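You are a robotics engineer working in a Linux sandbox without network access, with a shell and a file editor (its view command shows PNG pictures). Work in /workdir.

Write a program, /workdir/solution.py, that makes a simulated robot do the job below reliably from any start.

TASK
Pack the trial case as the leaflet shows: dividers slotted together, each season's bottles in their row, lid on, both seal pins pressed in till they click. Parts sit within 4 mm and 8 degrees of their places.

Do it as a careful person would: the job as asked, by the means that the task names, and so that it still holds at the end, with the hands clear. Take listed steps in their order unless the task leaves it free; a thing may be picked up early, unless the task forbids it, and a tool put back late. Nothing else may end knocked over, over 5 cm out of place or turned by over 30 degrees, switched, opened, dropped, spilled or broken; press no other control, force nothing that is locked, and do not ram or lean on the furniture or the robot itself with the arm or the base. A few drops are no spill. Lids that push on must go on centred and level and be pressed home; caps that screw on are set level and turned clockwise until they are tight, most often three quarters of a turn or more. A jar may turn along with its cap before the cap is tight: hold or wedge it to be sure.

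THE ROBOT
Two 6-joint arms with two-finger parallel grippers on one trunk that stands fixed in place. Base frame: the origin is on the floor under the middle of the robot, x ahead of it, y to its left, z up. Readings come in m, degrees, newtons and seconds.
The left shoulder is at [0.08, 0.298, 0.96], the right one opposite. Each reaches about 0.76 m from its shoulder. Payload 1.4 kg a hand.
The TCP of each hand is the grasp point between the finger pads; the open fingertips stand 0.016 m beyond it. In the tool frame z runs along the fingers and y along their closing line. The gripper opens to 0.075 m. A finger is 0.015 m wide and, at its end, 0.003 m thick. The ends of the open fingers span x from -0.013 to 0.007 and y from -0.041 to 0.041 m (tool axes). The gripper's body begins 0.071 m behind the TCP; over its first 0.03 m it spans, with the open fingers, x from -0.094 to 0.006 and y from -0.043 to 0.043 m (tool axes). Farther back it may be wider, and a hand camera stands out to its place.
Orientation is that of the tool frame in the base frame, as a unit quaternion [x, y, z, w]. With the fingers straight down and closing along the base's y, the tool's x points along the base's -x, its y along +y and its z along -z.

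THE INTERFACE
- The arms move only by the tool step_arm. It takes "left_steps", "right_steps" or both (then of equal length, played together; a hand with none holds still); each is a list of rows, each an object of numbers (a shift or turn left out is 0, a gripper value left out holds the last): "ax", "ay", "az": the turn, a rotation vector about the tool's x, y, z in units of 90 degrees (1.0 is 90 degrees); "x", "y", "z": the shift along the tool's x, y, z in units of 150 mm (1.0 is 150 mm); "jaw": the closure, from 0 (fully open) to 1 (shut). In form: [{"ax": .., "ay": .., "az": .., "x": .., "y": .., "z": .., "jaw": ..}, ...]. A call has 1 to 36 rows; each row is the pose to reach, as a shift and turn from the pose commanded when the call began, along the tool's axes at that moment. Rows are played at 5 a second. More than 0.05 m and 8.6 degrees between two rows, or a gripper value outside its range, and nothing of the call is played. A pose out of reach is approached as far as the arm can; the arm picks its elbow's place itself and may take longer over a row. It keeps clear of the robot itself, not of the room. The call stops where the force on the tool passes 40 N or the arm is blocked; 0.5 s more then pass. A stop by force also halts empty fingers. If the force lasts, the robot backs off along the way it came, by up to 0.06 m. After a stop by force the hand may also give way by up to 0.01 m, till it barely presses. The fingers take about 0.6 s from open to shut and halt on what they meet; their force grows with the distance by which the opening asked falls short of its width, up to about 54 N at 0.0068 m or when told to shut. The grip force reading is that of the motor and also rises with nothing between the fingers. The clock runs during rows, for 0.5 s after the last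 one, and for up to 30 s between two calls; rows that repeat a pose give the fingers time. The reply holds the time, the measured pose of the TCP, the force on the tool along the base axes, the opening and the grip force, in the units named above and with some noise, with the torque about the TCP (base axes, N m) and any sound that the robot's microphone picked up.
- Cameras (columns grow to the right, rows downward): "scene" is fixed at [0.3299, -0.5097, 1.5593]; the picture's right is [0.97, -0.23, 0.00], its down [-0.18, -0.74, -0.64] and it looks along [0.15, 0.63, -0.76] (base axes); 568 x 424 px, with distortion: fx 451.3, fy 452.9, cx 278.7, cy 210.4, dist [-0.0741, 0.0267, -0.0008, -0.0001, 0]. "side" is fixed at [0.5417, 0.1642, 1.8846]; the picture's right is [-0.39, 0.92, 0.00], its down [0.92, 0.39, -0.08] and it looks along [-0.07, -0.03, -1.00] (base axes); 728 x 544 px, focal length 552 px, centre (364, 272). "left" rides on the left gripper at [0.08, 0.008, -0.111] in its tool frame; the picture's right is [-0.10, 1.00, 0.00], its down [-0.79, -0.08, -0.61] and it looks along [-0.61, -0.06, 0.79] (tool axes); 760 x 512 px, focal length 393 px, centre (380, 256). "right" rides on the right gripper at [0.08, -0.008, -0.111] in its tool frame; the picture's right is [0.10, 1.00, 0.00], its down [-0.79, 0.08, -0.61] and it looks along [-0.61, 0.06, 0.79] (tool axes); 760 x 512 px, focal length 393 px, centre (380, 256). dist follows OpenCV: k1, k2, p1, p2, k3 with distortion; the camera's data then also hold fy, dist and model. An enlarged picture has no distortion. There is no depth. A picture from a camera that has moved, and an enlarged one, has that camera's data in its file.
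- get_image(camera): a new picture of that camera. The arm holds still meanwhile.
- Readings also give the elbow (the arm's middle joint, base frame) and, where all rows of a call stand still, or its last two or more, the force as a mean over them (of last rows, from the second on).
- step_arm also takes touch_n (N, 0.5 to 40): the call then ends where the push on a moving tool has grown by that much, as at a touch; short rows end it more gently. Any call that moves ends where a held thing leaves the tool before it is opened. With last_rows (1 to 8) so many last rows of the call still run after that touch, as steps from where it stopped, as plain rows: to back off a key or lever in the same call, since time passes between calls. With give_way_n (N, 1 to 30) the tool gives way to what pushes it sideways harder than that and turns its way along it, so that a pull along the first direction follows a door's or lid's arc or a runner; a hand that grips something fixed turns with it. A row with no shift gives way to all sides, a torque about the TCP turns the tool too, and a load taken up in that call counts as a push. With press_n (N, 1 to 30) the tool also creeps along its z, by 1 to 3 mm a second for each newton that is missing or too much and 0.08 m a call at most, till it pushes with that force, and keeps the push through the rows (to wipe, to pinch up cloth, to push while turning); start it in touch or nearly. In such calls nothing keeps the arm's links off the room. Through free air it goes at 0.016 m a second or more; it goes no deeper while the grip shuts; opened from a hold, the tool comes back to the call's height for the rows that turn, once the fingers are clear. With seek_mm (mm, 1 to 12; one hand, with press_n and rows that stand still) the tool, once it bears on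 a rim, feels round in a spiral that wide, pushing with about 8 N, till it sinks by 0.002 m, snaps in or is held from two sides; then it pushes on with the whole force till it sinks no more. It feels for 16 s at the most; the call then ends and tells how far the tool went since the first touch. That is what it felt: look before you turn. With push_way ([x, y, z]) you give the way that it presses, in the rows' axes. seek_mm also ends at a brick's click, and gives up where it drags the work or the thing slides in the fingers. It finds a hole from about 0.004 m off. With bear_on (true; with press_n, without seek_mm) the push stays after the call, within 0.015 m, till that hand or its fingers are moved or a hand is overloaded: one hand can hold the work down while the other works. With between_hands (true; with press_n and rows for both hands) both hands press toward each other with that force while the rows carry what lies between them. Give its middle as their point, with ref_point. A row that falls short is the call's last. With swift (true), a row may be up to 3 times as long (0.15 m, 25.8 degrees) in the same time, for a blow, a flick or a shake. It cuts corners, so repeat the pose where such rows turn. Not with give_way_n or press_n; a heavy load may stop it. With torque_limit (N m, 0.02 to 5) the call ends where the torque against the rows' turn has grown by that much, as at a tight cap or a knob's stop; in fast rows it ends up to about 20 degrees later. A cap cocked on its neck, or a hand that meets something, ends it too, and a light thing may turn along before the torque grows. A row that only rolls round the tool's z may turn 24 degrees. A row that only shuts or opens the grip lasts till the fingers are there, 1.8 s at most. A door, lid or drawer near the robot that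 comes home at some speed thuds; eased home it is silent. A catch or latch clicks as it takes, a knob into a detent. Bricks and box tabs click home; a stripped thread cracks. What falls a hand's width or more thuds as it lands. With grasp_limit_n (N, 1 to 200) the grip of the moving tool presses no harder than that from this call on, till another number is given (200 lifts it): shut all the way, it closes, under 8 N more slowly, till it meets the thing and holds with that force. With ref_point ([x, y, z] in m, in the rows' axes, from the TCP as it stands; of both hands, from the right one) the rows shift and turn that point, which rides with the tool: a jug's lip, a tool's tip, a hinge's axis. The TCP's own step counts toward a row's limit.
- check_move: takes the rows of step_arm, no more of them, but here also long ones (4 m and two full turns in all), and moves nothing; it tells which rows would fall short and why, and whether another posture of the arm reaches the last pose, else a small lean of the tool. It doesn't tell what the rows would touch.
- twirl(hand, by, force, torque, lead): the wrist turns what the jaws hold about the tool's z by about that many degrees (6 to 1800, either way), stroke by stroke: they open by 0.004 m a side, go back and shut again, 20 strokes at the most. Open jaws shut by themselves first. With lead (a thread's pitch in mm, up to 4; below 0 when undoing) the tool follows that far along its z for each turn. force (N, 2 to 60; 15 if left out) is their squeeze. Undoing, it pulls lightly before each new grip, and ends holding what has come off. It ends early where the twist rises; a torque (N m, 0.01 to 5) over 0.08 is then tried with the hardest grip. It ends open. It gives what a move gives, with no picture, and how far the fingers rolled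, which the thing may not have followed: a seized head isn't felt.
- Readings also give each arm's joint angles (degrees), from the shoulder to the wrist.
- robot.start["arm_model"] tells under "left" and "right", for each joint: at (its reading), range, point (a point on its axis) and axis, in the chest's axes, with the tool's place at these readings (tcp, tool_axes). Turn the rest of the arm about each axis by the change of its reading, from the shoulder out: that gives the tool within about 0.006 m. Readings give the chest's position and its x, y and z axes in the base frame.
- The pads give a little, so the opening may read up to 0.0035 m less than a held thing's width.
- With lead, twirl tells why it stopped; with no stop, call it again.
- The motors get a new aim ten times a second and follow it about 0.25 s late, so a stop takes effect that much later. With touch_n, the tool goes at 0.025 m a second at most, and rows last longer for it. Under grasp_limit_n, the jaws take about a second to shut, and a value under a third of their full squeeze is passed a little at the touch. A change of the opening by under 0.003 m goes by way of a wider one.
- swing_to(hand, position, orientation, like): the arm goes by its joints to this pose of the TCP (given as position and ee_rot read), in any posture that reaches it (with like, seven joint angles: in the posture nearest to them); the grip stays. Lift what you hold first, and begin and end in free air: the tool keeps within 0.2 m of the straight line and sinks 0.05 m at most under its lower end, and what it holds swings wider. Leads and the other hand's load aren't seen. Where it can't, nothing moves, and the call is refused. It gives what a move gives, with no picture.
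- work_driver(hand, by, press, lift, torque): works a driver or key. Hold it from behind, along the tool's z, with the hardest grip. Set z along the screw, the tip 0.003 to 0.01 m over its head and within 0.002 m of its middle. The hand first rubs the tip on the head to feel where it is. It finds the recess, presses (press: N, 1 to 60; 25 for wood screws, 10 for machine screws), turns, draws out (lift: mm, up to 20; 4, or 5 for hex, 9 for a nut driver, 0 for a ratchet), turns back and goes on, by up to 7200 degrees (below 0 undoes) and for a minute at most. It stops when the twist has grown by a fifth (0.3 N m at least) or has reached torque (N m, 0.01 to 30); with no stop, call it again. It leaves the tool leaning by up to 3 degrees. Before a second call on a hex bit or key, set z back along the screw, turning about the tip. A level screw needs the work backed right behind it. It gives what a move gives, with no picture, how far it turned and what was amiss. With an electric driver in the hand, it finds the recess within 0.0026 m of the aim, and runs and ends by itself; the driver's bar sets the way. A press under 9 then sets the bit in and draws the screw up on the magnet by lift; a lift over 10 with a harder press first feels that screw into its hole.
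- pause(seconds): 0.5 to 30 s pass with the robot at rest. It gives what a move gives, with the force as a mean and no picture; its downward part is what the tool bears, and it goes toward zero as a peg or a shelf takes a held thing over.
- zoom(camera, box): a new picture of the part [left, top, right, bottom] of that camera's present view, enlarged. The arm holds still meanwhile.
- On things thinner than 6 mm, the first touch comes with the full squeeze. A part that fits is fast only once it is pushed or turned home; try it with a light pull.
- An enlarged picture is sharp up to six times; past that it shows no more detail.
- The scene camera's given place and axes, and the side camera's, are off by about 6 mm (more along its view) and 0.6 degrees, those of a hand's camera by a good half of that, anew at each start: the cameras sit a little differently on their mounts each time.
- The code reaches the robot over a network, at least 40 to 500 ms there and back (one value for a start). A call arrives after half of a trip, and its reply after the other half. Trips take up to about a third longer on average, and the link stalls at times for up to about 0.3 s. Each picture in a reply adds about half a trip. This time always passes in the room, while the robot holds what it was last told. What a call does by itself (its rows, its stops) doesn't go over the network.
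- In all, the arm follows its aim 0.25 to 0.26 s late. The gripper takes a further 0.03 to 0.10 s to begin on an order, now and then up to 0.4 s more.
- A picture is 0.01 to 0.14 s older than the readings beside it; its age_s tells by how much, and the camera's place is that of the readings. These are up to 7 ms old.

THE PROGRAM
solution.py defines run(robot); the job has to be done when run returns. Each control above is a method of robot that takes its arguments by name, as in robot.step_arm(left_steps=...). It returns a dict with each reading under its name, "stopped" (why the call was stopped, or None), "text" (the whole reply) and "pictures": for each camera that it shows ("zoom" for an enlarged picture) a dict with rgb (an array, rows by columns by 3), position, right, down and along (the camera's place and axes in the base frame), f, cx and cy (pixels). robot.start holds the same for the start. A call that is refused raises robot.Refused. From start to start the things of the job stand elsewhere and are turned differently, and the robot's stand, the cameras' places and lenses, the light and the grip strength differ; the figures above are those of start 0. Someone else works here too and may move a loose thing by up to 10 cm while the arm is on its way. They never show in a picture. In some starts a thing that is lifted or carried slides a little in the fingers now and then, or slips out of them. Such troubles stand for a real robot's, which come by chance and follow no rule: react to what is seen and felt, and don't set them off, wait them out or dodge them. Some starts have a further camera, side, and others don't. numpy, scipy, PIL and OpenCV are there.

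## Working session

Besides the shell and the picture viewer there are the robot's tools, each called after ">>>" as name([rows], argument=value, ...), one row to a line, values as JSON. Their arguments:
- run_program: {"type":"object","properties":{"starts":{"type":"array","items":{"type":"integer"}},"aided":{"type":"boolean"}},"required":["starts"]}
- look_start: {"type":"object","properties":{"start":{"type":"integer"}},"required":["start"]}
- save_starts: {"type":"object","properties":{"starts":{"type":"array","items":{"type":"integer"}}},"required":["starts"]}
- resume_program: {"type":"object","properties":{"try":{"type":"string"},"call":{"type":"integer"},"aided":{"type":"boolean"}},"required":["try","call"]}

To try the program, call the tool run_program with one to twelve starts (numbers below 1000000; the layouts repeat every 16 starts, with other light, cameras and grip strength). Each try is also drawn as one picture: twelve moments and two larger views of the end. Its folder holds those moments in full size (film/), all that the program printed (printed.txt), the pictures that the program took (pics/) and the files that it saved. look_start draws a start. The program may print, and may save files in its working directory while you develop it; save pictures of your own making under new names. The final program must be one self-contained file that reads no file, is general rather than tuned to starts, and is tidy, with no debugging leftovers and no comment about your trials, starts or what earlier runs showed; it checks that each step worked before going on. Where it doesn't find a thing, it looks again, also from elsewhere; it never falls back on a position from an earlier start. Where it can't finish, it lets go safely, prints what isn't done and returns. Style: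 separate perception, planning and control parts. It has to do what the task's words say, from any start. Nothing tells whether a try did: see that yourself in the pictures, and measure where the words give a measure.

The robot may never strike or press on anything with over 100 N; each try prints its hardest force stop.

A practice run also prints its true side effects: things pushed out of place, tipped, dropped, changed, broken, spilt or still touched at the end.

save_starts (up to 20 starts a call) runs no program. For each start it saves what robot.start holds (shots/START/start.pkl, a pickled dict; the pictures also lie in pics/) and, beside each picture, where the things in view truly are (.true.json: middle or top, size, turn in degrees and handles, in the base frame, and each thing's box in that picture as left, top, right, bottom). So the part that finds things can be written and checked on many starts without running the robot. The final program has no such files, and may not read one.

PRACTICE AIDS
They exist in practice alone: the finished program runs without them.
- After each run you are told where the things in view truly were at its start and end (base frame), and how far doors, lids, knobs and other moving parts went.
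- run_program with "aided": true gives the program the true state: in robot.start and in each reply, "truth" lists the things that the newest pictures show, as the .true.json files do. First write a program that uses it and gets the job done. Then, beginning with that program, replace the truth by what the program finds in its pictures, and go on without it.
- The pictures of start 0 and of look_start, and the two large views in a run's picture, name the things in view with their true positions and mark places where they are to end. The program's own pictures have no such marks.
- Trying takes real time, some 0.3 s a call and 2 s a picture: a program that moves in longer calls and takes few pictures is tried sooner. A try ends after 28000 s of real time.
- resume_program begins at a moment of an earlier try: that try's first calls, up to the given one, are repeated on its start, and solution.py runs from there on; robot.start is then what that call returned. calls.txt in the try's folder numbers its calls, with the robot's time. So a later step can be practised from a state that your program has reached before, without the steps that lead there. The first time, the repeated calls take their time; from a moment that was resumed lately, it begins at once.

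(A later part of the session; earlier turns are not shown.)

```bash
cd /workdir && cat src/c_models.py
```

```text
# ======================================================================================
# Models: the hand
# ======================================================================================

FULL_OPENING = 75 * MM
FINGERS_DOWN = np.diag([-1.0, 1.0, -1.0])
DRAG_OPENING = 50 * MM
PAD_CORNER = np.array([6 * MM, DRAG_OPENING / 2, 15 * MM])
CAMERA = np.array([80, 0, -111]) * MM
GAZE = np.array([-np.sin(23 * DEG), 0, np.cos(23 * DEG)])  # the camera's clearest line of sight past the fingers


def hand_axes(yaw=0.0, tilt=0.0):
    """Tool axes with the fingers down, then swung ahead by tilt and headed along yaw (degrees)."""
    return rot(yaw * DEG * EZ) @ rot(-tilt * DEG * EY) @ FINGERS_DOWN


def mirrored(points, side):
    """Points of the left gripper as they are on this side: the right gripper is its mirror image."""
    return np.array(points, float) * [1, 1 if side == "left" else -1, 1]


def finger_shape(side, opening):
    """The gripper's contour as its own camera sees it, in the tool frame."""
    w = opening / 2 / MM
    lines = [((6.6, -w - 24.9, -57), (6.6, -w - 24.9, -62)), ((6.6, w + 24.9, -57), (6.6, w + 24.9, -68))]
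    for s in (-1, 1):
        lines += [((6, s * (w + 3.43), 12), (6, s * (w + 6.79), -7)),
                  ((6, s * (w + 8.35), -14), (6.6, s * (w + 19.43), -42)),
                  ((6, s * (w + 0.8), 14.3), (6, s * (w + 2), 14.3))]
        if s < 0 or w > 12:
            lines.append(((-12.65, s * (w - 0.08), 6), (-45, s * (w + 1.98), -30)))
    if w > 30:
        lines += [((6.6, w - 29, -65), (6.6, w - 12, -65)), ((-0.7, -19, -71.6), (-0.7, 0, -71.6)),
                  ((2, -w - 24.9, -63.4), (-28, -w - 24.9, -63.4)), ((2, w + 24.9, -70.7), (-26, w + 24.9, -70.7))]
    if w < 4:
        lines.append(((-0.7, 30, -71.6), (-0.7, 38, -71.6)))
    shape = Shape(1.8)
    for line in lines:
        shape.line(*mirrored(line, side), EX, EX)
    return shape


def gripper_bodies(side, opening):
    """Corners of convex pieces that cover the gripper in its camera's picture, in the tool frame."""
    w = opening / 2 / MM
    tip = [(6, 0, 15), (6, 3, 15), (-6, 0, 15), (-6, 3, 15)]
    knee = [(6, 0, -12), (6, 8, -12), (-29, 0, -12), (-29, 8, -12)]
    root = [(x, y, z) for x in (6.6, -68) for y in (0, 25) for z in (-54, -71)]
    bodies = [(np.array(piece) + [0, w, 0]) * [1, s, 1] for s in (-1, 1) for piece in (tip + knee, knee + root)]
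    bodies += [corners((-10, w - 35, -72), (6.6, w + 25, -65)), corners((-94, -42, -101), (0, 42, -71))]
    return [mirrored(body, side) * MM for body in bodies]


def hand_balls(side, opening):
    """Middles and radii of balls that cover the fingers, the gripper and its camera, in the tool frame."""
    w = opening / 2 / MM
    sections = [(15, -6, 3), (9, -11, 4), (3, -15, 5), (-4, -22, 6.5), (-12, -29, 8), (-21, -37, 11),
                (-30, -45, 15), (-42, -56, 20), (-54, -76, 25), (-64, -94, 25)]
    balls = [(x, s * (w + y), z, 0) for z, back, thickness in sections for s in (-1, 1)
             for x, y in ((6, 0), (6, thickness), (back / 2, thickness), (back, thickness), (back, 0))]
    balls += [(x, y, -86, 17) for x in (-8, -44, -80) for y in (-30, 0, 30)]
    balls += [(-44, 0, z, 32) for z in (-115, -145, -175)]
    balls += [(x, 8, -127, 8) for x in range(0, 71, 14)] + [(87, 8, -124, 22)]
    return mirrored(np.array(balls)[:, :3], side) * MM, np.array(balls)[:, 3] * MM


# ======================================================================================
# Models: the case and its parts. Origins lie in the middle of the underside, long sides along y.
# ======================================================================================

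BENCH = 0.74
BENCH_AREA = (0.18, -0.65), (0.86, 0.80)
CHEST = box((-75, -443, 800), (166, 443, 865))
PITCH = 46
SEASONS = "green", "yellow", "red", "blue"


@dataclass(eq=False)
class Kind:
    """A sort of thing: its outline, its bulk, and how it is handled."""
    name: str
    shape: object
    blocks: list
    width: float = 0.0  # between the pads
    slack: float = 0.0  # how much wider the fingers open around it
    grips: np.ndarray = None  # tool frames in its own frame
    rise: float = 0.0  # height over its place in the case at which it is free to move sideways
    mouth: float = 0.0  # height over that place at which the case begins to guide it
    force: float = 4.0  # the push beyond which it counts as caught on its way in
    weight: float = 0.0
    symmetries: np.ndarray = field(default_factory=lambda: spins([0, 180]))
    swivels: tuple = (0,)  # degrees by which the closing fingers may turn it on the bench
    scatter: tuple = (6, 6, 3)  # millimetres by which it may stand off the place where it was found
    probes: np.ndarray = None  # points that show its colour

    @property
    def bulk(self):
        """Points on its blocks."""
        lattice = np.array(list(itertools.product((-1, 0, 1), (-1, -0.5, 0, 0.5, 1), (-1, 1))))
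        return np.vstack([carry(block.frame, lattice * (block.half - 0.2 * block.radius * (EX + EY)))
                          for block in self.blocks])


@dataclass(eq=False)
class Part:
    kind: Kind
    frame: np.ndarray
    colour: str = None
    packed: bool = False
    clicked: bool = False

    @property
    def blocks(self):
        return [block.moved(self.frame) for block in self.kind.blocks]

    @property
    def middle(self):
        return self.blocks[0].frame[:3, 3]

    def rests_at(self, goal):
        upright = self.frame[:3, 2] @ goal[:3, 2]
        if self.kind is PIN:
            miss = self.frame[:3, 3] - goal[:3, 3]
            return norm(miss[:2]) < 4.5 * MM and miss[2] < 5 * MM and upright > np.cos(20 * DEG)
        return norm((self.middle - Part(self.kind, goal).middle) * [1, 1, 1.2]) < 5 * MM and upright > np.cos(8 * DEG)


def grips(points, tilts, depths=(7,)):
    """Tool frames that close along x and bring the pads, at a depth beyond the TCP, to one of the points."""
    return np.array([pose(np.array(point) * MM, hand_axes(90, tilt)) @ pose(np.array([2, 0, -depth]) * MM)
                     for point in points for tilt in tilts for depth in depths])


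def rings(*circles):
    return np.vstack([radius * circle(6) + height * EZ for radius, height in circles]) * MM


def case_kind():
    shape, blocks = Shape(), []
    for s in (-1, 1):
        for out, along, inner, outer, half in ((s * EX, EY, 67.5, 71.5, 89), (s * EY, EX, 90.5, 94.6, 66)):
            for edge, face, radius in ((inner, -out, 0.65), (outer, out, 1.9)):
                shape.line(edge * out - half * along + 65.5 * EZ, edge * out + half * along + 65.5 * EZ, EZ, face, radius)
            shape.fill(inner * out - (half + 5) * along, outer * out + (half + 5) * along + 65.1 * EZ, 0.8)
            blocks.append(box(inner * out - (half + 8) * along, (outer + 3) * out + (half + 8) * along + 65.5 * EZ))
        ear = (-15.9, s * 94.6, 46.1), (15.9, s * 134.85, 53.5)
        blocks.append(box(*ear))
        for piece in (ear, ((s * 71.5, -99.1, 49.4), (s * 75.85, 99.1, 54)), ((-71.5, s * 94.6, 49.4), (71.5, s * 99.1, 54))):
            shape.box(*piece)
        shape.hole((0, s * 122.05, 53.5), 3.37)
        for t in (-1, 1):
            shape.line((s * 71.5, t * 94.6, 13), (s * 71.5, t * 94.6, 47), s * EX, t * EY, 5)
            for gap, face in ((1.9 * t, -t), (5.05 * t, t)):
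                for x in (-PITCH / 2, PITCH / 2):
                    shape.line((x + gap, s * 86.5, 13), (x + gap, s * 86.5, 55), -s * EY, face * EX)
                for y in (-PITCH, 0, PITCH):
                    shape.line((s * 63.5, y + gap, 13), (s * 63.5, y + gap, 55), -s * EX, face * EY)
    shape.line((-71.5, -60, 9.7), (-71.5, 60, 9.7), -EX, -EX)
    return Kind("case", shape, blocks + [box((-85, -108, 0), (85, 108, 10))])


def divider_kind(name, half, slots, slot_span, grip_places):
    shape = Shape(3)
    teeth = np.reshape([-half] + [slot + s * 1.9 for slot in slots for s in (-1, 1)] + [half], (-1, 2))
    toothed, plain = (56, 0) if slot_span[1] == 56 else (0, 56)
    for s in (-1, 1):
        x = 1.5 * s
        shape.line((x, 3 - half, plain), (x, half - 3, plain), s * EX, np.sign(plain - 28) * EZ)
        for a, b in teeth:
            shape.line((x, a + 3, toothed), (x, b - 3, toothed), s * EX, np.sign(toothed - 28) * EZ)
            for y, face in ((a, -EY), (b, EY)):
                low, high = (0, 56) if abs(y) == half else slot_span
                shape.line((x, y, low + 4), (x, y, high - 4), s * EX, face)
    for a, b in teeth:
        shape.fill((-1.5, a, 0), (1.5, b, 56))
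    return Kind(name, shape, [box((-1.5, -half, 0), (1.5, half, 56))], 3 * MM, 14 * MM,
                grips([(0, y, 46) for y in grip_places], range(-10, 61, 5)), 70 * MM, 61 * MM, force=8,
                scatter=(4, 1.5, 1.5))


def rack_kind():
    """The rack, outlined with the dividers that it holds."""
    shape = Shape(6)
    for x, kind in RACK_SLOTS:
        half = kind.blocks[0].half[1] / MM
        shape.box((x - 1.5, -half, 6), (x + 1.5, half, 62))
    shape.fill((-88, -45, 0), (88, 45, 22))
    return Kind("rack", shape, [box((-92, -45, 0), (92, 45, 22))])


def holder_kind():
    """The wooden block with two holes for the pins."""
    shape = Shape(3)
    body = (-18, -50, 0), (18, 50, 18)
    shape.box(*body)
    for y in (-28, 28):
        shape.hole((0, y, 18), 3.4)
    return Kind("pin holder", shape, [box(*body)])


def lid_kind():
    shape = Shape()
    pieces = [((-75.4, -98.75, 0), (75.4, 98.75, 55.5), 1), ((-9.1, -40.1, 55.5), (9.1, 40.1, 75.7), 3.6)]
    for s in (-1, 1):
        pieces.append(((-16, s * 98.75, 0), (16, s * 135.2, 3.6), 0))
        shape.hole((0, s * 122.2, 3.6), 4.6)
    for piece in pieces:
        shape.box(*piece)
    return Kind("lid", shape, [box(*piece[:2]) for piece in pieces], 18 * MM, 57 * MM,
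                grips([(0, y, 70) for y in (-24, -12, 0, 12)], range(0, 71, 5)), 58 * MM, 12 * MM,
                weight=1.9, swivels=(0, -15, 15, -30, 30, -45, 45))


def closed_case_kind():
    """The case with its lid on, drawn finely about the holes for the pins."""
    shape = Shape(6)
    shape.box((-75.5, -98.8, 49.4), (75.5, 98.8, 109), 1)
    shape.box((-9.1, -40.1, 109), (9.1, 40.1, 129.3), 3.6)
    shape.step = 1.5
    for s in (-1, 1):
        shape.box((-16, s * 98.8, 46.1), (16, s * 135, 57.3))
        shape.hole((0, s * 122.1, 57.3), 4.6)
    return Kind("case", shape, [])


def leaflet_kind():
    """The leaflet's board, which leans back from its lower edge."""
    shape = Shape(8)
    outline = [(0, -205, 5), (0, 205, 5), (145, 205, 278), (145, -205, 278)]
    for start, end in zip(outline, outline[1:] + outline[:1]):
        shape.line(start, end, EZ, -EX)
    board = Block(pose(np.array([72, 0, 141]) * MM, rot(28 * DEG * EY)), np.array([10, 215, 165]) * MM)
    return Kind("leaflet", shape, [board])


CASE = case_kind()
LONG = divider_kind("long divider", 90, (-PITCH, 0, PITCH), (28, 56), (-25, 21))
SHORT = divider_kind("short divider", 67, (-PITCH / 2, PITCH / 2), (0, 28), (-5, 0, 4))
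RACK_SLOTS = (-72, SHORT), (-36, SHORT), (0, SHORT), (36, LONG), (72, LONG)
RACK = rack_kind()
HOLDER = holder_kind()
LID = lid_kind()
CLOSED_CASE = closed_case_kind()
LEAFLET = leaflet_kind()
BOTTLE = Kind("bottle", Round([(15.5, 0), (18, 1.3), (20, 4.2), (20, 66.3), (17.7, 70.2), (10.2, 78.7), (10.2, 81.8),
                               (13, 82), (13, 96.5), (11.5, 98)]),
              [cylinder(20, 0, 73), cylinder(13, 73, 98)], 26 * MM, 13 * MM,
              grips([(0, 0, 91)], [-90, *range(-60, 71, 5), 90]), 105 * MM, 56 * MM, force=5, weight=1.2,
              symmetries=spins(range(0, 360, 15)), probes=rings((9, 97), (10, 85), (16, 68)))
PIN = Kind("pin", Round([(1.35, 0), (2.77, 2.9), (2.77, 13), (8.36, 13.01), (8.36, 29.6), (7.95, 30.6), (7, 31)], step=1.2),
           [cylinder(8.4, 13, 31), cylinder(2.8, 0, 13)], 17 * MM, 6 * MM,
           grips([(0, 0, 23)], range(-180, 180, 5), (7, 11)), 62 * MM, 11 * MM, force=5,
           symmetries=spins(range(0, 360, 15)), probes=rings((4.5, 27), (4.5, 17)))

STANDS = {PIN: (HOLDER, [(0, -28, 6), (0, 28, 6)]),
          **{kind: (RACK, [(x, 0, 6) for x, _ in RACK_SLOTS]) for kind in (LONG, SHORT)}}
FLOOR = 4.2
PIN_CATCH = 47.5  # a pin's tip rests 2.3 mm higher before it clicks, and as much lower afterwards
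LID_PLACE = pose(53.8 * MM * EZ)
PACKING_ORDER = (
    [(LONG, None, pose(np.array([x, 0, FLOOR]) * MM)) for x in (PITCH / 2, -PITCH / 2)]
    + [(SHORT, None, pose(np.array([0, y, FLOOR]) * MM) @ spins(90)) for y in (-PITCH, 0, PITCH)]
    + [(BOTTLE, colour, pose(np.array([x, (1.5 - row) * PITCH, FLOOR]) * MM))
       for row, colour in enumerate(SEASONS) for x in (PITCH, 0, -PITCH)]
    + [(LID, None, LID_PLACE)]
    + [(PIN, "orange", pose(np.array([0, y, PIN_CATCH]) * MM)) for y in (122.05, -122.05)])
```

```bash
cd /workdir && cat src/d_edges.py src/e_finding.py
```

```text
# ======================================================================================
# Perception: fitting outlines to pictures
# ======================================================================================


class View:
    """A picture with its camera's pose and that pose's covariance. `hidden` marks the pixels that show the robot."""

    def __init__(self, picture):
        self.rgb = np.ascontiguousarray(picture["rgb"])
        self.f = float(picture["f"])
        self.centre = np.array([picture["cx"], picture["cy"]], float) - 0.5
        if picture.get("dist") is not None:
            lens = np.array([[self.f, 0, self.centre[0]], [0, picture["fy"], self.centre[1]], [0, 0, 1]])
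            ideal = lens.copy()
            ideal[1, 1] = self.f
            self.rgb = cv2.undistort(self.rgb, lens, np.array(picture["dist"], float), None, ideal)
        axes = np.column_stack([picture[k] for k in ("right", "down", "along")])
        self.pose = pose(picture["position"], rot(rotvec(axes)))
        self.covariance = spread(2, 0.15) ** 2
        self.size = np.array(self.rgb.shape[1::-1])
        self.smooth = cv2.GaussianBlur(self.rgb.astype(np.float32), (0, 0), 0.7)
        self.hidden = np.zeros(self.rgb.shape[:2], np.uint8)

    @property
    def eye(self):
        return self.pose[:3, 3]

    def pixels(self, points):
        """Pixels of points given in the camera's frame."""
        return self.f * points[..., :2] / np.maximum(points[..., 2:], 1e-4) + self.centre

    def project(self, points):
        return self.pixels(carry(inverse(self.pose), points))

    def hide(self, points):
        if carry(inverse(self.pose), points)[:, 2].min() > 0.01:
            draw_hull(self.hidden, self.project(points), round(self.f / 200))

    def shows(self, pixels, border=3):
        inside = np.all((pixels > border) & (pixels < self.size - 1 - border), axis=-1)
        return inside & (lookup(self.hidden, pixels) == 0)


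def lookup(image, pixels):
    column = np.clip(np.rint(pixels[..., 0]), 0, image.shape[1] - 1).astype(int)
    row = np.clip(np.rint(pixels[..., 1]), 0, image.shape[0] - 1).astype(int)
    return image[row, column]


def sample(image, pixels):
    pixels = pixels.astype(np.float32)
    return cv2.remap(image, pixels[..., 0], pixels[..., 1], cv2.INTER_LINEAR, borderMode=cv2.BORDER_REPLICATE)


def draw_hull(mask, pixels, margin=2, value=1):
    hull = cv2.convexHull(np.clip(np.rint(pixels), -20000, 20000).astype(np.int32))
    cv2.fillConvexPoly(mask, hull, value)
    cv2.polylines(mask, [hull], True, value, 2 * margin)


def thinned(outline, count):
    return [column[::len(column) // count + 1] for column in outline]


def edge_candidates(view, pixels, normals, reach, keep=4):
    """For each pixel, the offsets along its normal of the strongest colour steps, and their weights."""
    steps = np.arange(-reach - 2, reach + 3)
    across = pixels[:, None] + steps[None, :, None] * normals[:, None]
    along = (normals[:, ::-1] * [1, -1])[:, None]
    profile = sum(sample(view.smooth, across + k * along) for k in (-1.5, 0, 1.5)) / 3
    slope = norm(profile[:, 2:] - profile[:, :-2]) / np.sqrt(3)
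    before, here, after = slope[:, :-2], slope[:, 1:-1], slope[:, 2:]
    offset = steps[2:-2] + np.clip(0.5 * (before - after) / np.minimum(before - 2 * here + after, -1e-6), -1, 1)
    contrast = np.maximum(here - 3, 0) / (profile[:, 2:-2].mean(-1) + 25) * ((here > before) & (here >= after))
    order = np.argsort(-contrast, axis=1)[:, :keep]
    offset, contrast = np.take_along_axis(offset, order, 1), np.take_along_axis(contrast, order, 1)
    return offset, contrast / (contrast + 0.08) * np.sqrt(contrast / (contrast[:, :1] + 1e-6))


class EdgeMap:
    """For every pixel and each of eight directions, how far off the nearest edge of that direction runs."""

    BINS = 8

    def __init__(self, view):
        self.view = view
        tone = np.log(cv2.GaussianBlur(view.smooth, (0, 0), 0.8) + 25)
        gx, gy = (cv2.Sobel(tone, cv2.CV_32F, *order) for order in ((1, 0), (0, 1)))
        channel = np.argmax(gx ** 2 + gy ** 2, axis=2)[..., None]
        gx, gy = (np.take_along_axis(g, channel, 2)[..., 0] for g in (gx, gy))
        edges = cv2.Canny((gx * 1000).astype(np.int16), (gy * 1000).astype(np.int16), 90, 180, L2gradient=True) > 0
        angle = np.arctan2(gy, gx)
        alike = [edges & (np.abs(wrap(angle - k * np.pi / self.BINS, np.pi)) < 0.8 * np.pi / self.BINS)
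                 for k in range(self.BINS)]
        self.distance = np.array([cv2.distanceTransform((~layer).astype(np.uint8), cv2.DIST_L2, 3) for layer in alike])

    def score(self, frames, points, tangents, tolerance):
        """For each frame (camera from shape), how much better than by chance the outline lies on edges."""
        pixels = self.view.pixels(carry(frames, points))
        way = self.view.pixels(carry(frames, points + MM * tangents)) - pixels
        layer = np.rint(np.arctan2(way[..., 0], -way[..., 1]) * self.BINS / np.pi).astype(int) % self.BINS
        spot = np.clip(np.rint(pixels), 0, self.view.size - 1).astype(int)
        nearness = np.exp(-0.5 * np.minimum(self.distance[layer, spot[..., 1], spot[..., 0]] / tolerance, 8) ** 2)
        return np.mean((nearness - 0.25) * self.view.shows(pixels), axis=1)


@dataclass
class Sight:
    """A shape in a picture, with the blocks that may stand in front of it."""
    view: View
    shape: object
    screens: list = ()

    def visible(self, frame):
        """Points, pixels and picture normals of the outline, with the shape at `frame` in the camera."""
        points, tangents = self.shape.outline(inverse(frame)[:3, 3])
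        pixels = self.view.pixels(carry(frame, points))
        way = self.view.pixels(carry(frame, points + 0.1 * MM * tangents)) - pixels
        keep = self.view.shows(pixels)
        placed = carry(self.view.pose @ frame, points)
        for block in self.screens:
            keep &= ~block.screens(self.view.eye, placed)
        return points[keep], pixels[keep], unit(way[keep, ::-1] * [1, -1])


@dataclass
class Fit:
    twist: np.ndarray
    covariance: np.ndarray
    matched: int
    shown: int
    stretch: float = 0.0  # how unlikely the twist was beforehand

    @property
    def support(self):
        return self.matched / (self.shown + 5)

    @property
    def merit(self):
        return self.matched - 0.35 * self.shown - self.stretch


def fit_edges(sights, place, doubt, reaches=(10, 5, 3), guess=np.zeros(6)):
    """The twist that lays the outlines on edges.

    place(twist) gives each sight's frame (camera from shape). The twist is doubt @ u with u about standard normal.
    """
    u = guess
    for reach in reaches:
        slopes, offsets, strengths = [], [], []
        for sight, frames in zip(sights, place((u + 1e-3 * np.eye(7, 6, -1)) @ doubt.T)):
            points, pixels, normals = sight.visible(frames[0])
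            if len(points):
                slopes.append(np.sum((sight.view.pixels(carry(frames[1:], points)) - pixels) * normals, -1).T / 1e-3)
                offset, strength = edge_candidates(sight.view, pixels, normals, reach)
                offsets.append(offset)
                strengths.append(strength)
        if not slopes:
            return Fit(np.zeros(6), doubt @ doubt.T, 0, 0)
        slopes, offsets, strengths = np.vstack(slopes), np.vstack(offsets), np.vstack(strengths)
        step = np.zeros(6)
        for width in np.geomspace(reach / 2, max(reach / 6, 0.7), 8):
            weight = strengths * np.exp(-0.5 * ((offsets - (slopes @ step)[:, None]) / width) ** 2)
            weight /= (weight.sum(1, keepdims=True) + 0.25) * max(width, 1.5) ** 2
            normal = slopes.T @ (weight.sum(1, keepdims=True) * slopes) + np.eye(6)
            step = np.linalg.solve(normal, slopes.T @ np.sum(weight * offsets, 1) - u)
        u = u + step
    hits = (np.abs(offsets - (slopes @ step)[:, None]) < 1.3) & (strengths > 0.15)
    return Fit(doubt @ u, doubt @ inverse(normal) @ doubt.T, int(hits.any(1).sum()), len(slopes), u @ u / 2)


def search_edges(sights, place, doubt):
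    """Like fit_edges, but from far off: tries many twists, narrows down on the good ones and refines the best."""
    random = np.random.default_rng(1)
    judges = [(EdgeMap(sight.view), *thinned(sight.shape.outline(inverse(frame)[:3, 3]), 160))
              for sight, frame in zip(sights, place(np.zeros(6)))]
    best = np.zeros((1, 6))
    for tolerance, scatter, count, keep in ((8, 1.1, 3000, 40), (5, 0.35, 1200, 20), (3, 0.15, 800, 10), (2, 0.06, 500, 4)):
        tries = np.vstack([best, best[random.integers(len(best), size=count)] + scatter * random.normal(size=(count, 6))])
        score = sum(edges.score(frames, points, tangents, tolerance)
                    for (edges, points, tangents), frames in zip(judges, place(tries @ doubt.T)))
        best = tries[np.argsort(0.002 * np.sum(tries ** 2, 1) - score)[:keep]]
    return max((fit_edges(sights, place, doubt, guess=u) for u in (np.zeros(6), *best)), key=lambda fit: fit.merit)
# ======================================================================================
# Perception: finding the things on the bench
# ======================================================================================

ON_BENCH = spread((8, 8, 0), (0, 0, 4))


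def fit_part(part, views, doubt, screens=(), method=fit_edges, pivot=None, **options):
    """Fits a part to the views. The doubt is about the pivot frame, else about its middle. Gives its frame and the fit."""
    if pivot is None:
        pivot = pose(part.middle)
    sights = [Sight(view, part.kind.shape, screens) for view in views]
    fit = method(sights, lambda twist: [inverse(view.pose) @ swung(part.frame, pivot, twist) for view in views],
                 doubt, **options)
    return swung(part.frame, pivot, fit.twist), fit


def locate(part, views, doubt, screens, pivot):
    """The part's frame from a search in one view after the other; None if it ought to show but doesn't."""
    seen, covariance, missed = part, doubt @ doubt.T, False
    for view in views:
        if extent(seen, view, screens) < 16:
            continue
        carried = twist_map(view.eye, pivot)
        total = covariance + carried @ view.covariance @ carried.T + spread(0.5, 0.3) ** 2
        fit = fit_part(seen, [view], np.linalg.cholesky(total), screens, search_edges, pivot)[1]
        missed = fit.support < 0.62
        if not missed:
            gain = covariance @ inverse(total)
            seen = Part(part.kind, swung(seen.frame, pivot, gain @ fit.twist))
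            covariance = covariance - gain @ (total - fit.covariance) @ gain.T
    return None if missed and seen is part else seen.frame


def extent(part, view, screens):
    """How many points of the part's outline the view ought to show."""
    return len(Sight(view, part.kind.shape, screens).visible(inverse(view.pose) @ part.frame)[0])


def best_views(part, views, count, screens=()):
    """The views that show most of the part."""
    return sorted(views, key=lambda view: -extent(part, view, screens) * (view.f / norm(view.eye - part.frame[:3, 3])) ** 0.7)[:count]


def find_among(kind, frames, views, screens):
    """The best match for a thing that stands near one of the frames, and the fit."""
    parts = [Part(kind, frame) for frame in frames]
    matches = [fit_part(part, best_views(part, views, 3, screens), spread((2, 8, 2), 2), screens, search_edges)
               for part in parts]
    frame, fit = max(matches, key=lambda match: match[1].merit)
    return Part(kind, frame), fit


def find_by_outline(kind, views, yaws, screens=(), area=BENCH_AREA):
    """The best match for a large thing that stands on the bench clear of the screens, and the fit."""
    spots = grid(*area, 10 * MM, BENCH)
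    for block in screens:
        spots = spots[block.distance(spots + 0.03 * EZ) > 0.06]
    tiles = np.unique(np.floor(spots / 0.17), axis=0, return_inverse=True)[1].ravel()
    frames = pose(spots)[:, None] @ spins(yaws)
    score = np.zeros(frames.shape[:2])
    edge_maps = {view: EdgeMap(view) for view in views}
    for tile in tiles == np.unique(tiles)[:, None]:
        samples = frames[tile].mean(0)
        for view in best_views(Part(kind, samples[0]), views, 3, screens):
            tolerance = 6 * MM * view.f / norm(samples[0, :3, 3] - view.eye)
            for i, frame in enumerate(samples):
                outline = thinned(kind.shape.outline(carry(inverse(frame), view.eye)), 60)
                score[tile, i] += edge_maps[view].score(inverse(view.pose) @ frames[tile, i], *outline, tolerance)
    frames, score, matches = frames.reshape(-1, 4, 4), score.ravel(), []
    for _ in range(16):
        part = Part(kind, frames[np.argmax(score)])
        score[(norm(frames[:, :3, 3] - part.frame[:3, 3]) < 25 * MM) & (frames[:, :3, 0] @ part.frame[:3, 0] > 0.95)] = -np.inf
        part.frame, fit = fit_part(part, best_views(part, views, 3, screens), ON_BENCH, screens)
        matches.append((part, fit))
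    part = max(matches, key=lambda match: match[1].merit)[0]
    part.frame, fit = fit_part(part, best_views(part, views, 3, screens), ON_BENCH, screens, search_edges)
    return part, fit


def fit_camera(view, part, base, doubt, screens=(), method=fit_edges):
    """Fits the twist of `base`, the frame that carries the camera, to a part whose place is known."""
    mount = inverse(base) @ view.pose
    return method([Sight(view, part.kind.shape, screens)],
                  lambda twist: [inverse(nudged(base, twist) @ mount) @ part.frame], doubt)


def fit_mount(side, mount, views):
    """The camera's true pose on the gripper, from the fingers' contours in its views."""
    for view in views:
        view.hidden[:] = 0
    sights = [Sight(view, finger_shape(side, view.opening)) for view in views]
    fit = search_edges(sights, lambda twist: [inverse(nudged(mount, twist))] * len(sights), spread(3, 0.35))
    return nudged(mount, fit.twist)


TINTS = {"green": (85, 124, 0.32), "yellow": (40, 56, 0.5), "red": (-8, 17, 0.42), "blue": (204, 228, 0.4),
         "orange": (17.5, 27, 0.58)}  # least and greatest hue, least saturation
UNKNOWN = 255


class TintMap:
    """Which of the parts' colours each pixel of a view has, judged against the bench's beige."""

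    def __init__(self, view):
        self.view = view
        pixels = view.project(grid(*BENCH_AREA, 10 * MM, BENCH))
        bench = np.vstack([lookup(view.smooth, pixels[view.shows(pixels)]), (150, 140, 120)])
        white = np.median(bench[bench.min(1) >= np.percentile(bench.min(1), 55)], axis=0) / [1, 0.95, 0.85]
        hue, saturation, value = cv2.split(cv2.cvtColor((view.smooth / white).astype(np.float32), cv2.COLOR_RGB2HSV))
        self.labels = np.full(hue.shape, len(TINTS), np.uint8)
        for label, (low, high, least) in enumerate(TINTS.values()):
            self.labels[((hue - low) % 360 < high - low) & (saturation > least) & (value > 0.25)] = label

    def read(self, points, colour):
        """For each point, whether it shows in that colour, and whether it shows at all."""
        pixels = self.view.project(points)
        labels = np.where(self.view.shows(pixels), lookup(self.labels, pixels), UNKNOWN)
        return labels == list(TINTS).index(colour), labels != UNKNOWN

    def explain(self, part):
        """Leaves the part's pixels out from now on."""
        points = carry(part.frame, part.kind.shape.outline(carry(inverse(part.frame), self.view.eye))[0])
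        if len(points) and carry(inverse(self.view.pose), points)[:, 2].min() > 0.02:
            draw_hull(self.labels, self.view.project(points), value=UNKNOWN)


def resting_frames(kind):
    """A round part upright, on its head and lying in sixteen directions, with its coloured end over the origin."""
    on_head = pose(kind.shape.profile[-1, 1] * EZ, rot(180 * DEG * EY))
    lying = pose(kind.blocks[0].radius * EZ, rot(90 * DEG * EY)) @ pose(-kind.probes.mean(0))
    return np.concatenate([[np.eye(4), on_head], spins(np.arange(0, 360, 22.5)) @ lying])


def colour_share(tints, points, colour, screens=()):
    """For each row of points, the share of all sightings in which they have that colour."""
    hits = sightings = 0
    for tint in tints:
        hit, shown = tint.read(points, colour)
        free = np.ones(len(points), bool)
        for block in screens:
            free &= ~block.screens(tint.view.eye, points.mean(1))
        hits, sightings = hits + hit.mean(1) * free, sightings + shown.mean(1) * free
    return hits / (sightings + 0.3)


def shows_colour(part, colour, views):
    tints = [TintMap(view) for view in best_views(part, views, 3)]
    return colour_share(tints, carry(part.frame[None], part.kind.probes), colour)[0] > 0.3


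def find_by_colour(wanted, views, known):
    """The bottles and pins that stand or lie on the bench. wanted maps (kind, colour) to how many there are."""
    tints = [TintMap(view) for view in views]
    screens = [block for part in known if part.kind.probes is None for block in part.blocks]
    for part, tint in itertools.product(known, tints):
        if part.kind.probes is not None:
            tint.explain(part)
    guesses = {}
    for kind, colour in (key for key in wanted if key[1]):
        frames = []
        for rests in np.split(resting_frames(kind), [1]):
            spots = grid(*BENCH_AREA, 4 * MM, BENCH)
            share = colour_share(tints, spots[:, None] + carry(rests[0], kind.probes.mean(0)), colour)
            spots = spots[np.argsort(-share)[:min(np.sum(share > 0.15), 4000 // len(rests))]]
            frames.append((pose(spots)[:, None] @ rests).reshape(-1, 4, 4))
        guesses[kind, colour] = np.concatenate(frames)
    found = []
    for least in (0.7, 0.45):
        for (kind, colour), frames in guesses.items():
            for _ in range(6):
                share = colour_share(tints, carry(frames, kind.probes), colour, screens)
                frames = frames[np.argsort(-share)[:np.sum(share > 0.8 * least)]]
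                if share.max(initial=0) < least or sum(part.colour == colour for part in found) >= wanted[kind, colour]:
                    break
                ends = carry(frames, kind.probes).mean(1)
                near = norm(ends - ends[0]) < 25 * MM
                part, support = best_rest(kind, frames[near], views, screens + [b for other in found for b in other.blocks])
                frames = frames[~near]
                taken = [block.distance(part.middle) for other in known + found for block in other.blocks]
                if support > 0.6 and min(taken) > 0.4 * kind.blocks[0].radius:
                    part.colour = colour
                    found.append(part)
                    for tint in tints:
                        tint.explain(part)
    return found


def best_rest(kind, frames, views, screens):
    """Of the likeliest ways in which the part may rest, the one whose outline fits best, and how well it shows."""
    firsts = np.sort(np.unique(frames[:, :3, 2].round(2), axis=0, return_index=True)[1])
    views = best_views(Part(kind, frames[0]), views, 4, screens)
    fits = [fit_part(Part(kind, frame), views, spread((4, 4, 0), (0, 0, 15)), screens, reaches=(8, 5, 3, 3))
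            for frame in frames[firsts[:18 if kind is PIN else 4]]]
    part = Part(kind, max(fits, key=lambda result: result[1].merit)[0])
    supports = [fit_part(part, [view], spread(3, 2), screens)[1].support for view in views]
    return part, np.mean(sorted(supports)[-2:])
```

```bash
cd /workdir && cat src/f_kinematics.py; cat dev/rec.py dev/e5.py dev/e8.py dev/resume.py; ls runs | tail -30
```

```text
# ======================================================================================
# Planning: the arms' reach and errors
# ======================================================================================


class Linkage:
    """An arm's joints: a swivel, three parallel hinges, a side hinge and a roll."""

    JOINTS = [0, 1, 3, 4, 5, 6]
    STIFFNESS = np.array([80, 80, 80, 11, 11, 11])  # N m per radian

    def __init__(self, start, side):
        model = start["arm_model"][side]
        chest = pose(start["chest position"], np.array(start["chest axes"]).T)
        self.angles = np.array(model["at"])[self.JOINTS] * DEG
        self.limits = np.array(model["range"])[self.JOINTS] * DEG
        self.points = carry(chest, model["point"])[self.JOINTS]
        self.axes = unit(np.array(model["axis"])[self.JOINTS] @ chest[:3, :3].T)
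        self.tool = chest @ pose(model["tcp"], rot(rotvec(np.array(model["tool_axes"]).T)))
        self.foot, shoulder, elbow, wrist, side_hinge, roll = self.points
        crossing = roll + self.axes[5] * (self.axes[5] @ (side_hinge - roll))
        self.shoulder = np.array([norm((shoulder - self.foot)[:2]), shoulder[2]])
        self.lengths = norm(elbow - shoulder), norm(wrist - elbow), norm(crossing - wrist)
        self.crossing = carry(inverse(self.tool), crossing)
        angles, _, axes, _ = self.posture(self.tool)
        self.signs = np.sign(np.sum(axes * self.axes, -1))
        self.zeros = self.angles - self.signs * angles

    def posture(self, tools):
        """Geometric joint angles, joint places and axes for tool frames, and the length the arm has to spare."""
        upper, fore, hand = self.lengths
        fingers, closing = tools[..., :3, 2], tools[..., :3, 1]
        crossing = tools[..., :3, :3] @ self.crossing + tools[..., :3, 3]
        out = unit((crossing - self.foot) * [1, 1, 0])
        hinge = np.cross(EZ, out)
        side = unit(np.cross(hinge, fingers))
        link = np.cross(side, hinge)
        wrist = crossing - hand * link
        shoulder = self.foot * [1, 1, 0] + self.shoulder[0] * out + self.shoulder[1] * EZ
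        span = norm(wrist - shoulder)
        bend = np.arccos(np.clip((span ** 2 - upper ** 2 - fore ** 2) / (2 * upper * fore), -1, 1))

        def angle(v, a, b):
            return np.arctan2(np.sum(v * b, -1), np.sum(v * a, -1))

        lift = angle(wrist - shoulder, EZ, out) - np.arctan2(fore * np.sin(bend), upper + fore * np.cos(bend))
        elbow = shoulder + upper * (np.sin(lift)[..., None] * out + np.cos(lift)[..., None] * EZ)
        angles = [angle(out, EX, EY), lift, bend, wrap(angle(link, EZ, out) - lift - bend),
                  angle(fingers, link, -hinge), angle(closing, np.cross(fingers, side), -side)]
        places = [np.broadcast_to(self.foot, wrist.shape), shoulder, elbow, wrist, crossing, crossing]
        axes = [np.broadcast_to(EZ, wrist.shape), hinge, hinge, hinge, side, fingers]
        return np.stack(angles, -1), np.stack(places, -2), np.stack(axes, -2), upper + fore - span

    def joints(self, tools):
        return self.zeros + self.signs * self.posture(tools)[0]

    def tools(self, joints):
        frames = np.eye(4)
        for point, axis, turn in zip(self.points, self.axes, (joints - self.angles).T):
            frames = frames @ pose(point, rot(np.multiply.outer(turn, axis))) @ pose(-point)
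        return frames @ self.tool

    def ease(self, tools):
        """How far inside its reach the arm is: 0 at a joint's end, fully stretched or folded up, 1 well within."""
        angles, _, _, spare = self.posture(tools)
        angles = self.zeros + self.signs * angles
        room = np.minimum(angles - self.limits[:, 0], self.limits[:, 1] - angles).min(-1)
        camera_room = norm((tools[..., :3, :3] @ CAMERA + tools[..., :3, 3] - self.foot)[..., :2]) - 0.09
        return np.min([room / (20 * DEG), spare / 0.05, camera_room / 0.05], axis=0)

    def within_reach(self, tools):
        """The tool frames, leaned outward a little and then drawn in where they would be out of reach."""
        _, _, axes, spare = self.posture(tools)
        hinge = axes[..., 3, :]
        shift, lean = 0, np.clip((spare[..., None] - 4 * MM) / 0.22, -3 * DEG, 0)
        for _ in range(7):
            tools = nudged(tools, np.concatenate([shift * np.cross(hinge, EZ), lean * hinge], -1))
            shift = np.minimum(self.posture(tools)[3][..., None] - 4 * MM, 0)
            lean = np.minimum(self.limits[3, 1] - 2 * DEG - self.joints(tools)[..., 3:4], 0) / 4
        return self.tools(np.clip(self.joints(tools), self.limits[:, 0] + DEG, self.limits[:, 1] - DEG))

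    def balls(self, tools):
        """Middles and radii of balls that cover the wrist, its motor and the arm."""
        _, places, axes, _ = self.posture(tools)
        _, shoulder, elbow, wrist, crossing, _ = np.moveaxis(places, -2, 0)
        middles = [crossing - 0.055 * axes[..., 4, :], (shoulder + elbow) / 2]
        middles += [wrist + share * (elbow - wrist) for share in np.linspace(0, 1, 5)]
        return np.stack(middles, -2), np.full(len(middles), 0.045)

    def error_slopes(self, tools):
        """The twist of the tool for each joint's offset, and for the sag of shoulder and elbow under gravity."""
        _, places, axes, _ = self.posture(tools)
        slopes = np.concatenate([np.cross(axes, tools[..., None, :3, 3] - places), axes], -1)
        levers = norm((places[..., 4:5, :] - places[..., 1:3, :])[..., :2]) / 0.4
        return np.swapaxes(np.concatenate([slopes, slopes[..., 1:3, :] * levers[..., None]], -2), -1, -2)

    def give(self, tools):
        """The twist by which the tool yields to an upward force of one newton."""
        slopes = self.error_slopes(tools)[..., :6]
        return np.sum(slopes * slopes[..., 2:3, :] / self.STIFFNESS, -1)


class Calibration:
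    """Where the tool truly is for a reading, as learned from pictures of the case.

    A Kalman filter over the joints' offsets, the sag, the shift of the stand and of the tool, and a smooth remainder.
    """

    JOINTS = np.array([1, 1, 1, 3, 2, 4, 0.5, 0.5]) * DEG
    STAND = spread((20, 20, 4), (0.1, 0.1, 0.7))
    TOOL = spread(1, 0.3)
    REMAINDER = spread(0.5, 0.15)
    NOISE = spread(0.35, 0.12)
    WAVES = 16

    def __init__(self, linkage):
        self.linkage = linkage
        random = np.random.default_rng(1)
        self.waves = 2 * random.normal(size=(6, self.WAVES)), random.uniform(0, 2 * np.pi, self.WAVES)
        self.mean = np.zeros(self.slopes(linkage.tool).shape[1])
        self.covariance = np.eye(len(self.mean))

    def slopes(self, readings):
        axes = readings[..., :3, :3]
        tool = np.concatenate([axes @ self.TOOL[:3], axes @ self.TOOL[3:]], -2)
        waves = np.cos(self.linkage.joints(readings) @ self.waves[0] + self.waves[1]) * np.sqrt(2 / self.WAVES)
        remainder = (self.REMAINDER[..., None] * waves[..., None, None, :]).reshape(tool.shape[:-1] + (6 * self.WAVES,))
        return np.concatenate([np.broadcast_to(self.STAND, tool.shape), self.linkage.error_slopes(readings) * self.JOINTS,
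                               tool, remainder], -1)

    def true(self, readings):
        return nudged(readings, self.slopes(readings) @ self.mean)

    def aim(self, tools):
        """The readings at which the tool truly has these frames."""
        readings = tools
        for _ in range(3):
            readings = nudged(tools, -self.slopes(readings) @ self.mean)
        return readings

    def doubt(self, readings):
        slopes = self.slopes(readings)
        return np.linalg.cholesky(slopes @ self.covariance @ np.swapaxes(slopes, -1, -2) + self.NOISE ** 2)

    def learn(self, reading, twist, covariance):
        """Takes in a fit that began with doubt(reading) and ended with this twist and covariance."""
        doubt = self.doubt(reading)
        gain = self.covariance @ self.slopes(reading).T @ inverse(doubt @ doubt.T)
        self.mean = self.mean + gain @ twist
        self.covariance = self.covariance - gain @ (doubt @ doubt.T - covariance) @ gain.T

    def take_stand_shift(self):
        """Gives the level shift that all readings share, and leaves it out from now on."""
        shift = self.STAND[:3, :2] @ self.mean[:2]
        self.mean[:2] = 0
        return shift
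import pickle, time, functools, traceback, io, base64, zlib
np.set_printoptions(precision=1,suppress=True,linewidth=220)
U=np.diag(spread(1,1))
TRACE=[]; REC=[None]; MARKS={}; FITS=[]; JOB=[None]
def note(*a):
    r=REC[0]; TRACE.append(f"[{len(r.log)-1+r.base} {r.clock:.0f}s] "+' '.join(str(round(x,2)) if isinstance(x,float) else str(x) for x in a))
class Rec:
    def __init__(s,robot):
        s._r=robot; s.log=[]; s.base=0; s.start=robot.start; s.Refused=robot.Refused; s.clock=0; s._add('start',{},robot.start); REC[0]=s
    def _add(s,n,k,r):
        d={a:b for a,b in r.items() if a!='pictures'}; s.clock=r.get('clock',s.clock)
        for c,p in r.get('pictures',{}).items(): p['id']=(len(s.log),c)
        d['pictures']={c:{a:b for a,b in p.items() if a!='rgb'} for c,p in r.get('pictures',{}).items()}
        s.log.append((n,k,d))
    def __getattr__(s,n):
        f=getattr(s._r,n)
        def g(**k):
            r=f(**k); s._add(n,k,r)
            if r.get('stopped'): note('STOP',r['stopped'])
            for a in r:
                if 'sound' in a or 'heard' in a: note('SOUND',r[a])
            return r
        return g
    def save(s):
        pickle.dump(s.log,open('log.pkl','wb')); pickle.dump((MARKS,FITS),open('marks.pkl','wb')); open('trace.txt','w').write('\n'.join(TRACE)+'\n')
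def freeze(job):
    names={id(v):k for k,v in globals().items() if isinstance(v,Kind) or isinstance(v,type) and v.__module__==Kind.__module__}; names[id(job.robot)]='ROBOT'
    class P(pickle.Pickler):
        def persistent_id(s,o): return names.get(id(o))
        def reducer_override(s,o): return (object.__new__,(type(o),),o.__dict__) if id(type(o)) in names else NotImplemented
    for k in ('pictures','truth'): job.arms[0].readings.pop(k,None)
    b=io.BytesIO(); P(b).dump(job); return zlib.compress(b.getvalue())
def thaw(blob,robot):
    class Q(pickle.Unpickler):
        def persistent_load(s,k): return robot if k=='ROBOT' else globals()[k]
    return Q(io.BytesIO(zlib.decompress(blob))).load()
def mark(job,name):
    r=REC[0]; MARKS[name]=(len(r.log)-1+r.base,freeze(job)); note('MARK',name)
def spy(owner,name,show=None,before=None):
    old=owner[name] if isinstance(owner,dict) else getattr(owner,name)
    def new(*a,**k):
        if before: before(*a,**k)
        r=old(*a,**k)
        if show: show(r,*a,**k)
        return r
    owner.__setitem__(name,new) if isinstance(owner,dict) else setattr(owner,name,new)
def fs(f): return f"{f.twist/U} sup {f.support:.2f} n {f.shown}"
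def rel(T): T=inverse(JOB[0].case.frame)@T; return np.r_[T[:3,3]/MM,rotvec(T[:3,:3])/DEG]
def desc(T):
    R=T[:3,:3]; hd=np.cross(R[:,1],EZ); return f"h{np.degrees(np.arctan2(hd[1],hd[0])):.0f} t{np.degrees(np.arctan2(R[:,2]@unit(hd),-R[2,2])):.0f}"
def caller(): return [f.name for f in traceback.extract_stack(limit=8) if f.name not in('new','<lambda>','caller','on_fit','<listcomp>')][-1]
def on_fit(r,part,views,*a,**k):
    c=caller()
    if c not in('best_rest','find_by_outline'):
        note('fit',len(FITS),c,part.kind.name,fs(r[1]),'at',rel(r[0])); FITS.append((part.kind.name,r[0],[(v.id,v.pose) for v in views],JOB[0].case.frame))
spy(View,'__init__',lambda r,v,p:setattr(v,'id',p.get('id')))
spy(Job,'__init__',lambda r,j,*a:JOB.__setitem__(0,j))
spy(Mishap,'__init__',before=lambda e,*a:note('MISHAP',*a))
spy(globals(),'fit_part',on_fit)
spy(globals(),'fit_camera',lambda r,*a,**k:note('cam',a[0].id[1],fs(r)))
spy(globals(),'search_edges',lambda r,*a,**k:caller()=='fit_mount' and note('mount',fs(r)))
spy(globals(),'find_by_outline',lambda r,*a,**k:note('outline',a[0].name,r[0].frame[:3,3]/MM,rotvec(r[0].frame[:3,:3])/DEG,fs(r[1])))
spy(globals(),'find_by_colour',lambda r,*a,**k:note('colour',*[f"{p.colour}{rel(p.frame)[:3].round().astype(int)}" for p in r]))
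spy(Arm,'head_for',lambda r,a,T,*x,**k:note(' go',caller(),a.side,'miss',twist_to(T,a.tool)/U,'lag',twist_to(a.command,a.reading)[:3]/MM,'F',np.array(a.read('wrist_force')),k or ''))
spy(Arm,'set_fingers',lambda r,a,o,*x,**k:note(' fingers',o/MM,a.opening/MM,a.read('finger_force')))
spy(Job,'grasp',before=lambda j,m:note('PICK',m.part.kind.name,m.part.colour,m.arm.side,m.cost,rel(m.part.frame)[:3],desc(m.part.frame@m.approach),'->',rel(m.goal)[:3],desc(m.goal@inverse(m.hold)),'' if m.final else 'ASIDE'))
spy(Job,'advance',before=lambda j:mark(j,len(MARKS)))
spy(Job,'recover',before=lambda j,m:mark(j,len(MARKS)))
spy(Job,'sight',lambda r,j,p,*a,**k:note('SIGHT',caller(),p.kind.name,rel(p.frame) if r else 'NO'))
spy(Arm,'slide',lambda r,a,*x:note('SLID',x[0]/MM,rel(a.tool)[:3]),lambda a,*x:note('SLIDE',desc(a.tool),rel(a.tool)[:3]))
spy(Arm,'play',lambda r,a,*x,**k:caller()=='hover' and note(' rock',a.side))
spy(Arm,'hover',lambda r,a,T,*x:note(' go hovered',a.side,'miss',twist_to(T,a.tool)/U,'F',np.array(a.read('wrist_force'))))
spy(Arm,'lower',lambda r,a,*x:note('LOWER',r/MM,'push',a.push))
spy(Arm,'play',lambda r,a,*x,**k:caller() in('press_home','slide') and note(' press',rel(a.tool)[:3],a.push,np.array(a.read('wrist_force'))))
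real_run=run
def run(robot):
    robot=Rec(robot); t=time.time(); c=time.process_time()
    try: main(robot)
    except Exception: note(traceback.format_exc()); print(traceback.format_exc().splitlines()[-1][-90:])
    finally: note('real',time.time()-t,'cpu',time.process_time()-c); robot.save()
def resumed(robot):
    robot.base,blob=STATE; job=JOB[0]=thaw(base64.b64decode(blob),robot); return job
STATE=None
def main(robot):
    if STATE:
        job=resumed(robot); job.pack(); job.withdraw()
    else: real_run(robot)
    print('mishaps',sum('MISHAP' in t for t in TRACE)); JOB[0].scene_view()
class Done(BaseException): pass
def trial_insert(arm,tool,asides,force):
    job=JOB[0]; other=job.planner.other(arm); goal=tool@arm.hold
    for name in ('f3','wig','f6'):
        for aside in np.vstack([np.zeros((1,3)),1.3*MM*circle(4)]):
            T=shifted(goal@inverse(arm.hold),aside)
            arm.hover(shifted(T,16*MM*EZ))
            h=arm.lower(T,6 if name=='f6' else 3,4.4*MM); o=[f"{h/MM:.1f}/{arm.push:.1f} {(arm.tool-goal@inverse(arm.hold))[:2,3]/MM}"]
            if name=='wig':
                for k in (0.5,):
                    arm.play(arm.linkage.tools(arm.linkage.joints(arm.command)+k*arm.ROCKING))
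                    o.append(f"{(arm.tool-T)[2,3]/MM:.1f}/{arm.push:.1f} {(arm.tool-goal@inverse(arm.hold))[:2,3]/MM}")
            note('TRIAL',name,aside[:2]/MM,*o)
            arm.rise(12*MM)
        arm.rise(40*MM); job.measure_hold(arm,[arm,other])
    raise Done
def main(robot):
    job=resumed(robot); Arm.insert=trial_insert
    try: job.pack()
    except Done: pass
"""resume.py run mark [python line]: appends the job state of that mark to solution.py"""
import sys,pickle,base64,glob
run=glob.glob(f'/workdir/runs/{sys.argv[1]}')[0]; M=pickle.load(open(run+'/marks.pkl','rb'))[0]; k=sys.argv[2]
n,b=M[int(k) if k.isdigit() else k]
open('/workdir/solution.py','a').write(f"\nSTATE=({n},{base64.b64encode(b)!r})\n"+'\n'.join(sys.argv[3:])+'\n'); print(run,'call',n)
013_start4
013_start6
013_start8
014_start10
014_start14
014_start15
014_start3
014_start5
014_start9
015_start5
015_start8
016_start5
017_start14
018_start14
019_start14
020_start14
021_start14
022_start11
022_start37
022_start44
022_start45
022_start47
022_start7
023_start44
024_start48
024_start49
024_start52
024_start54
024_start57
024_start62
```

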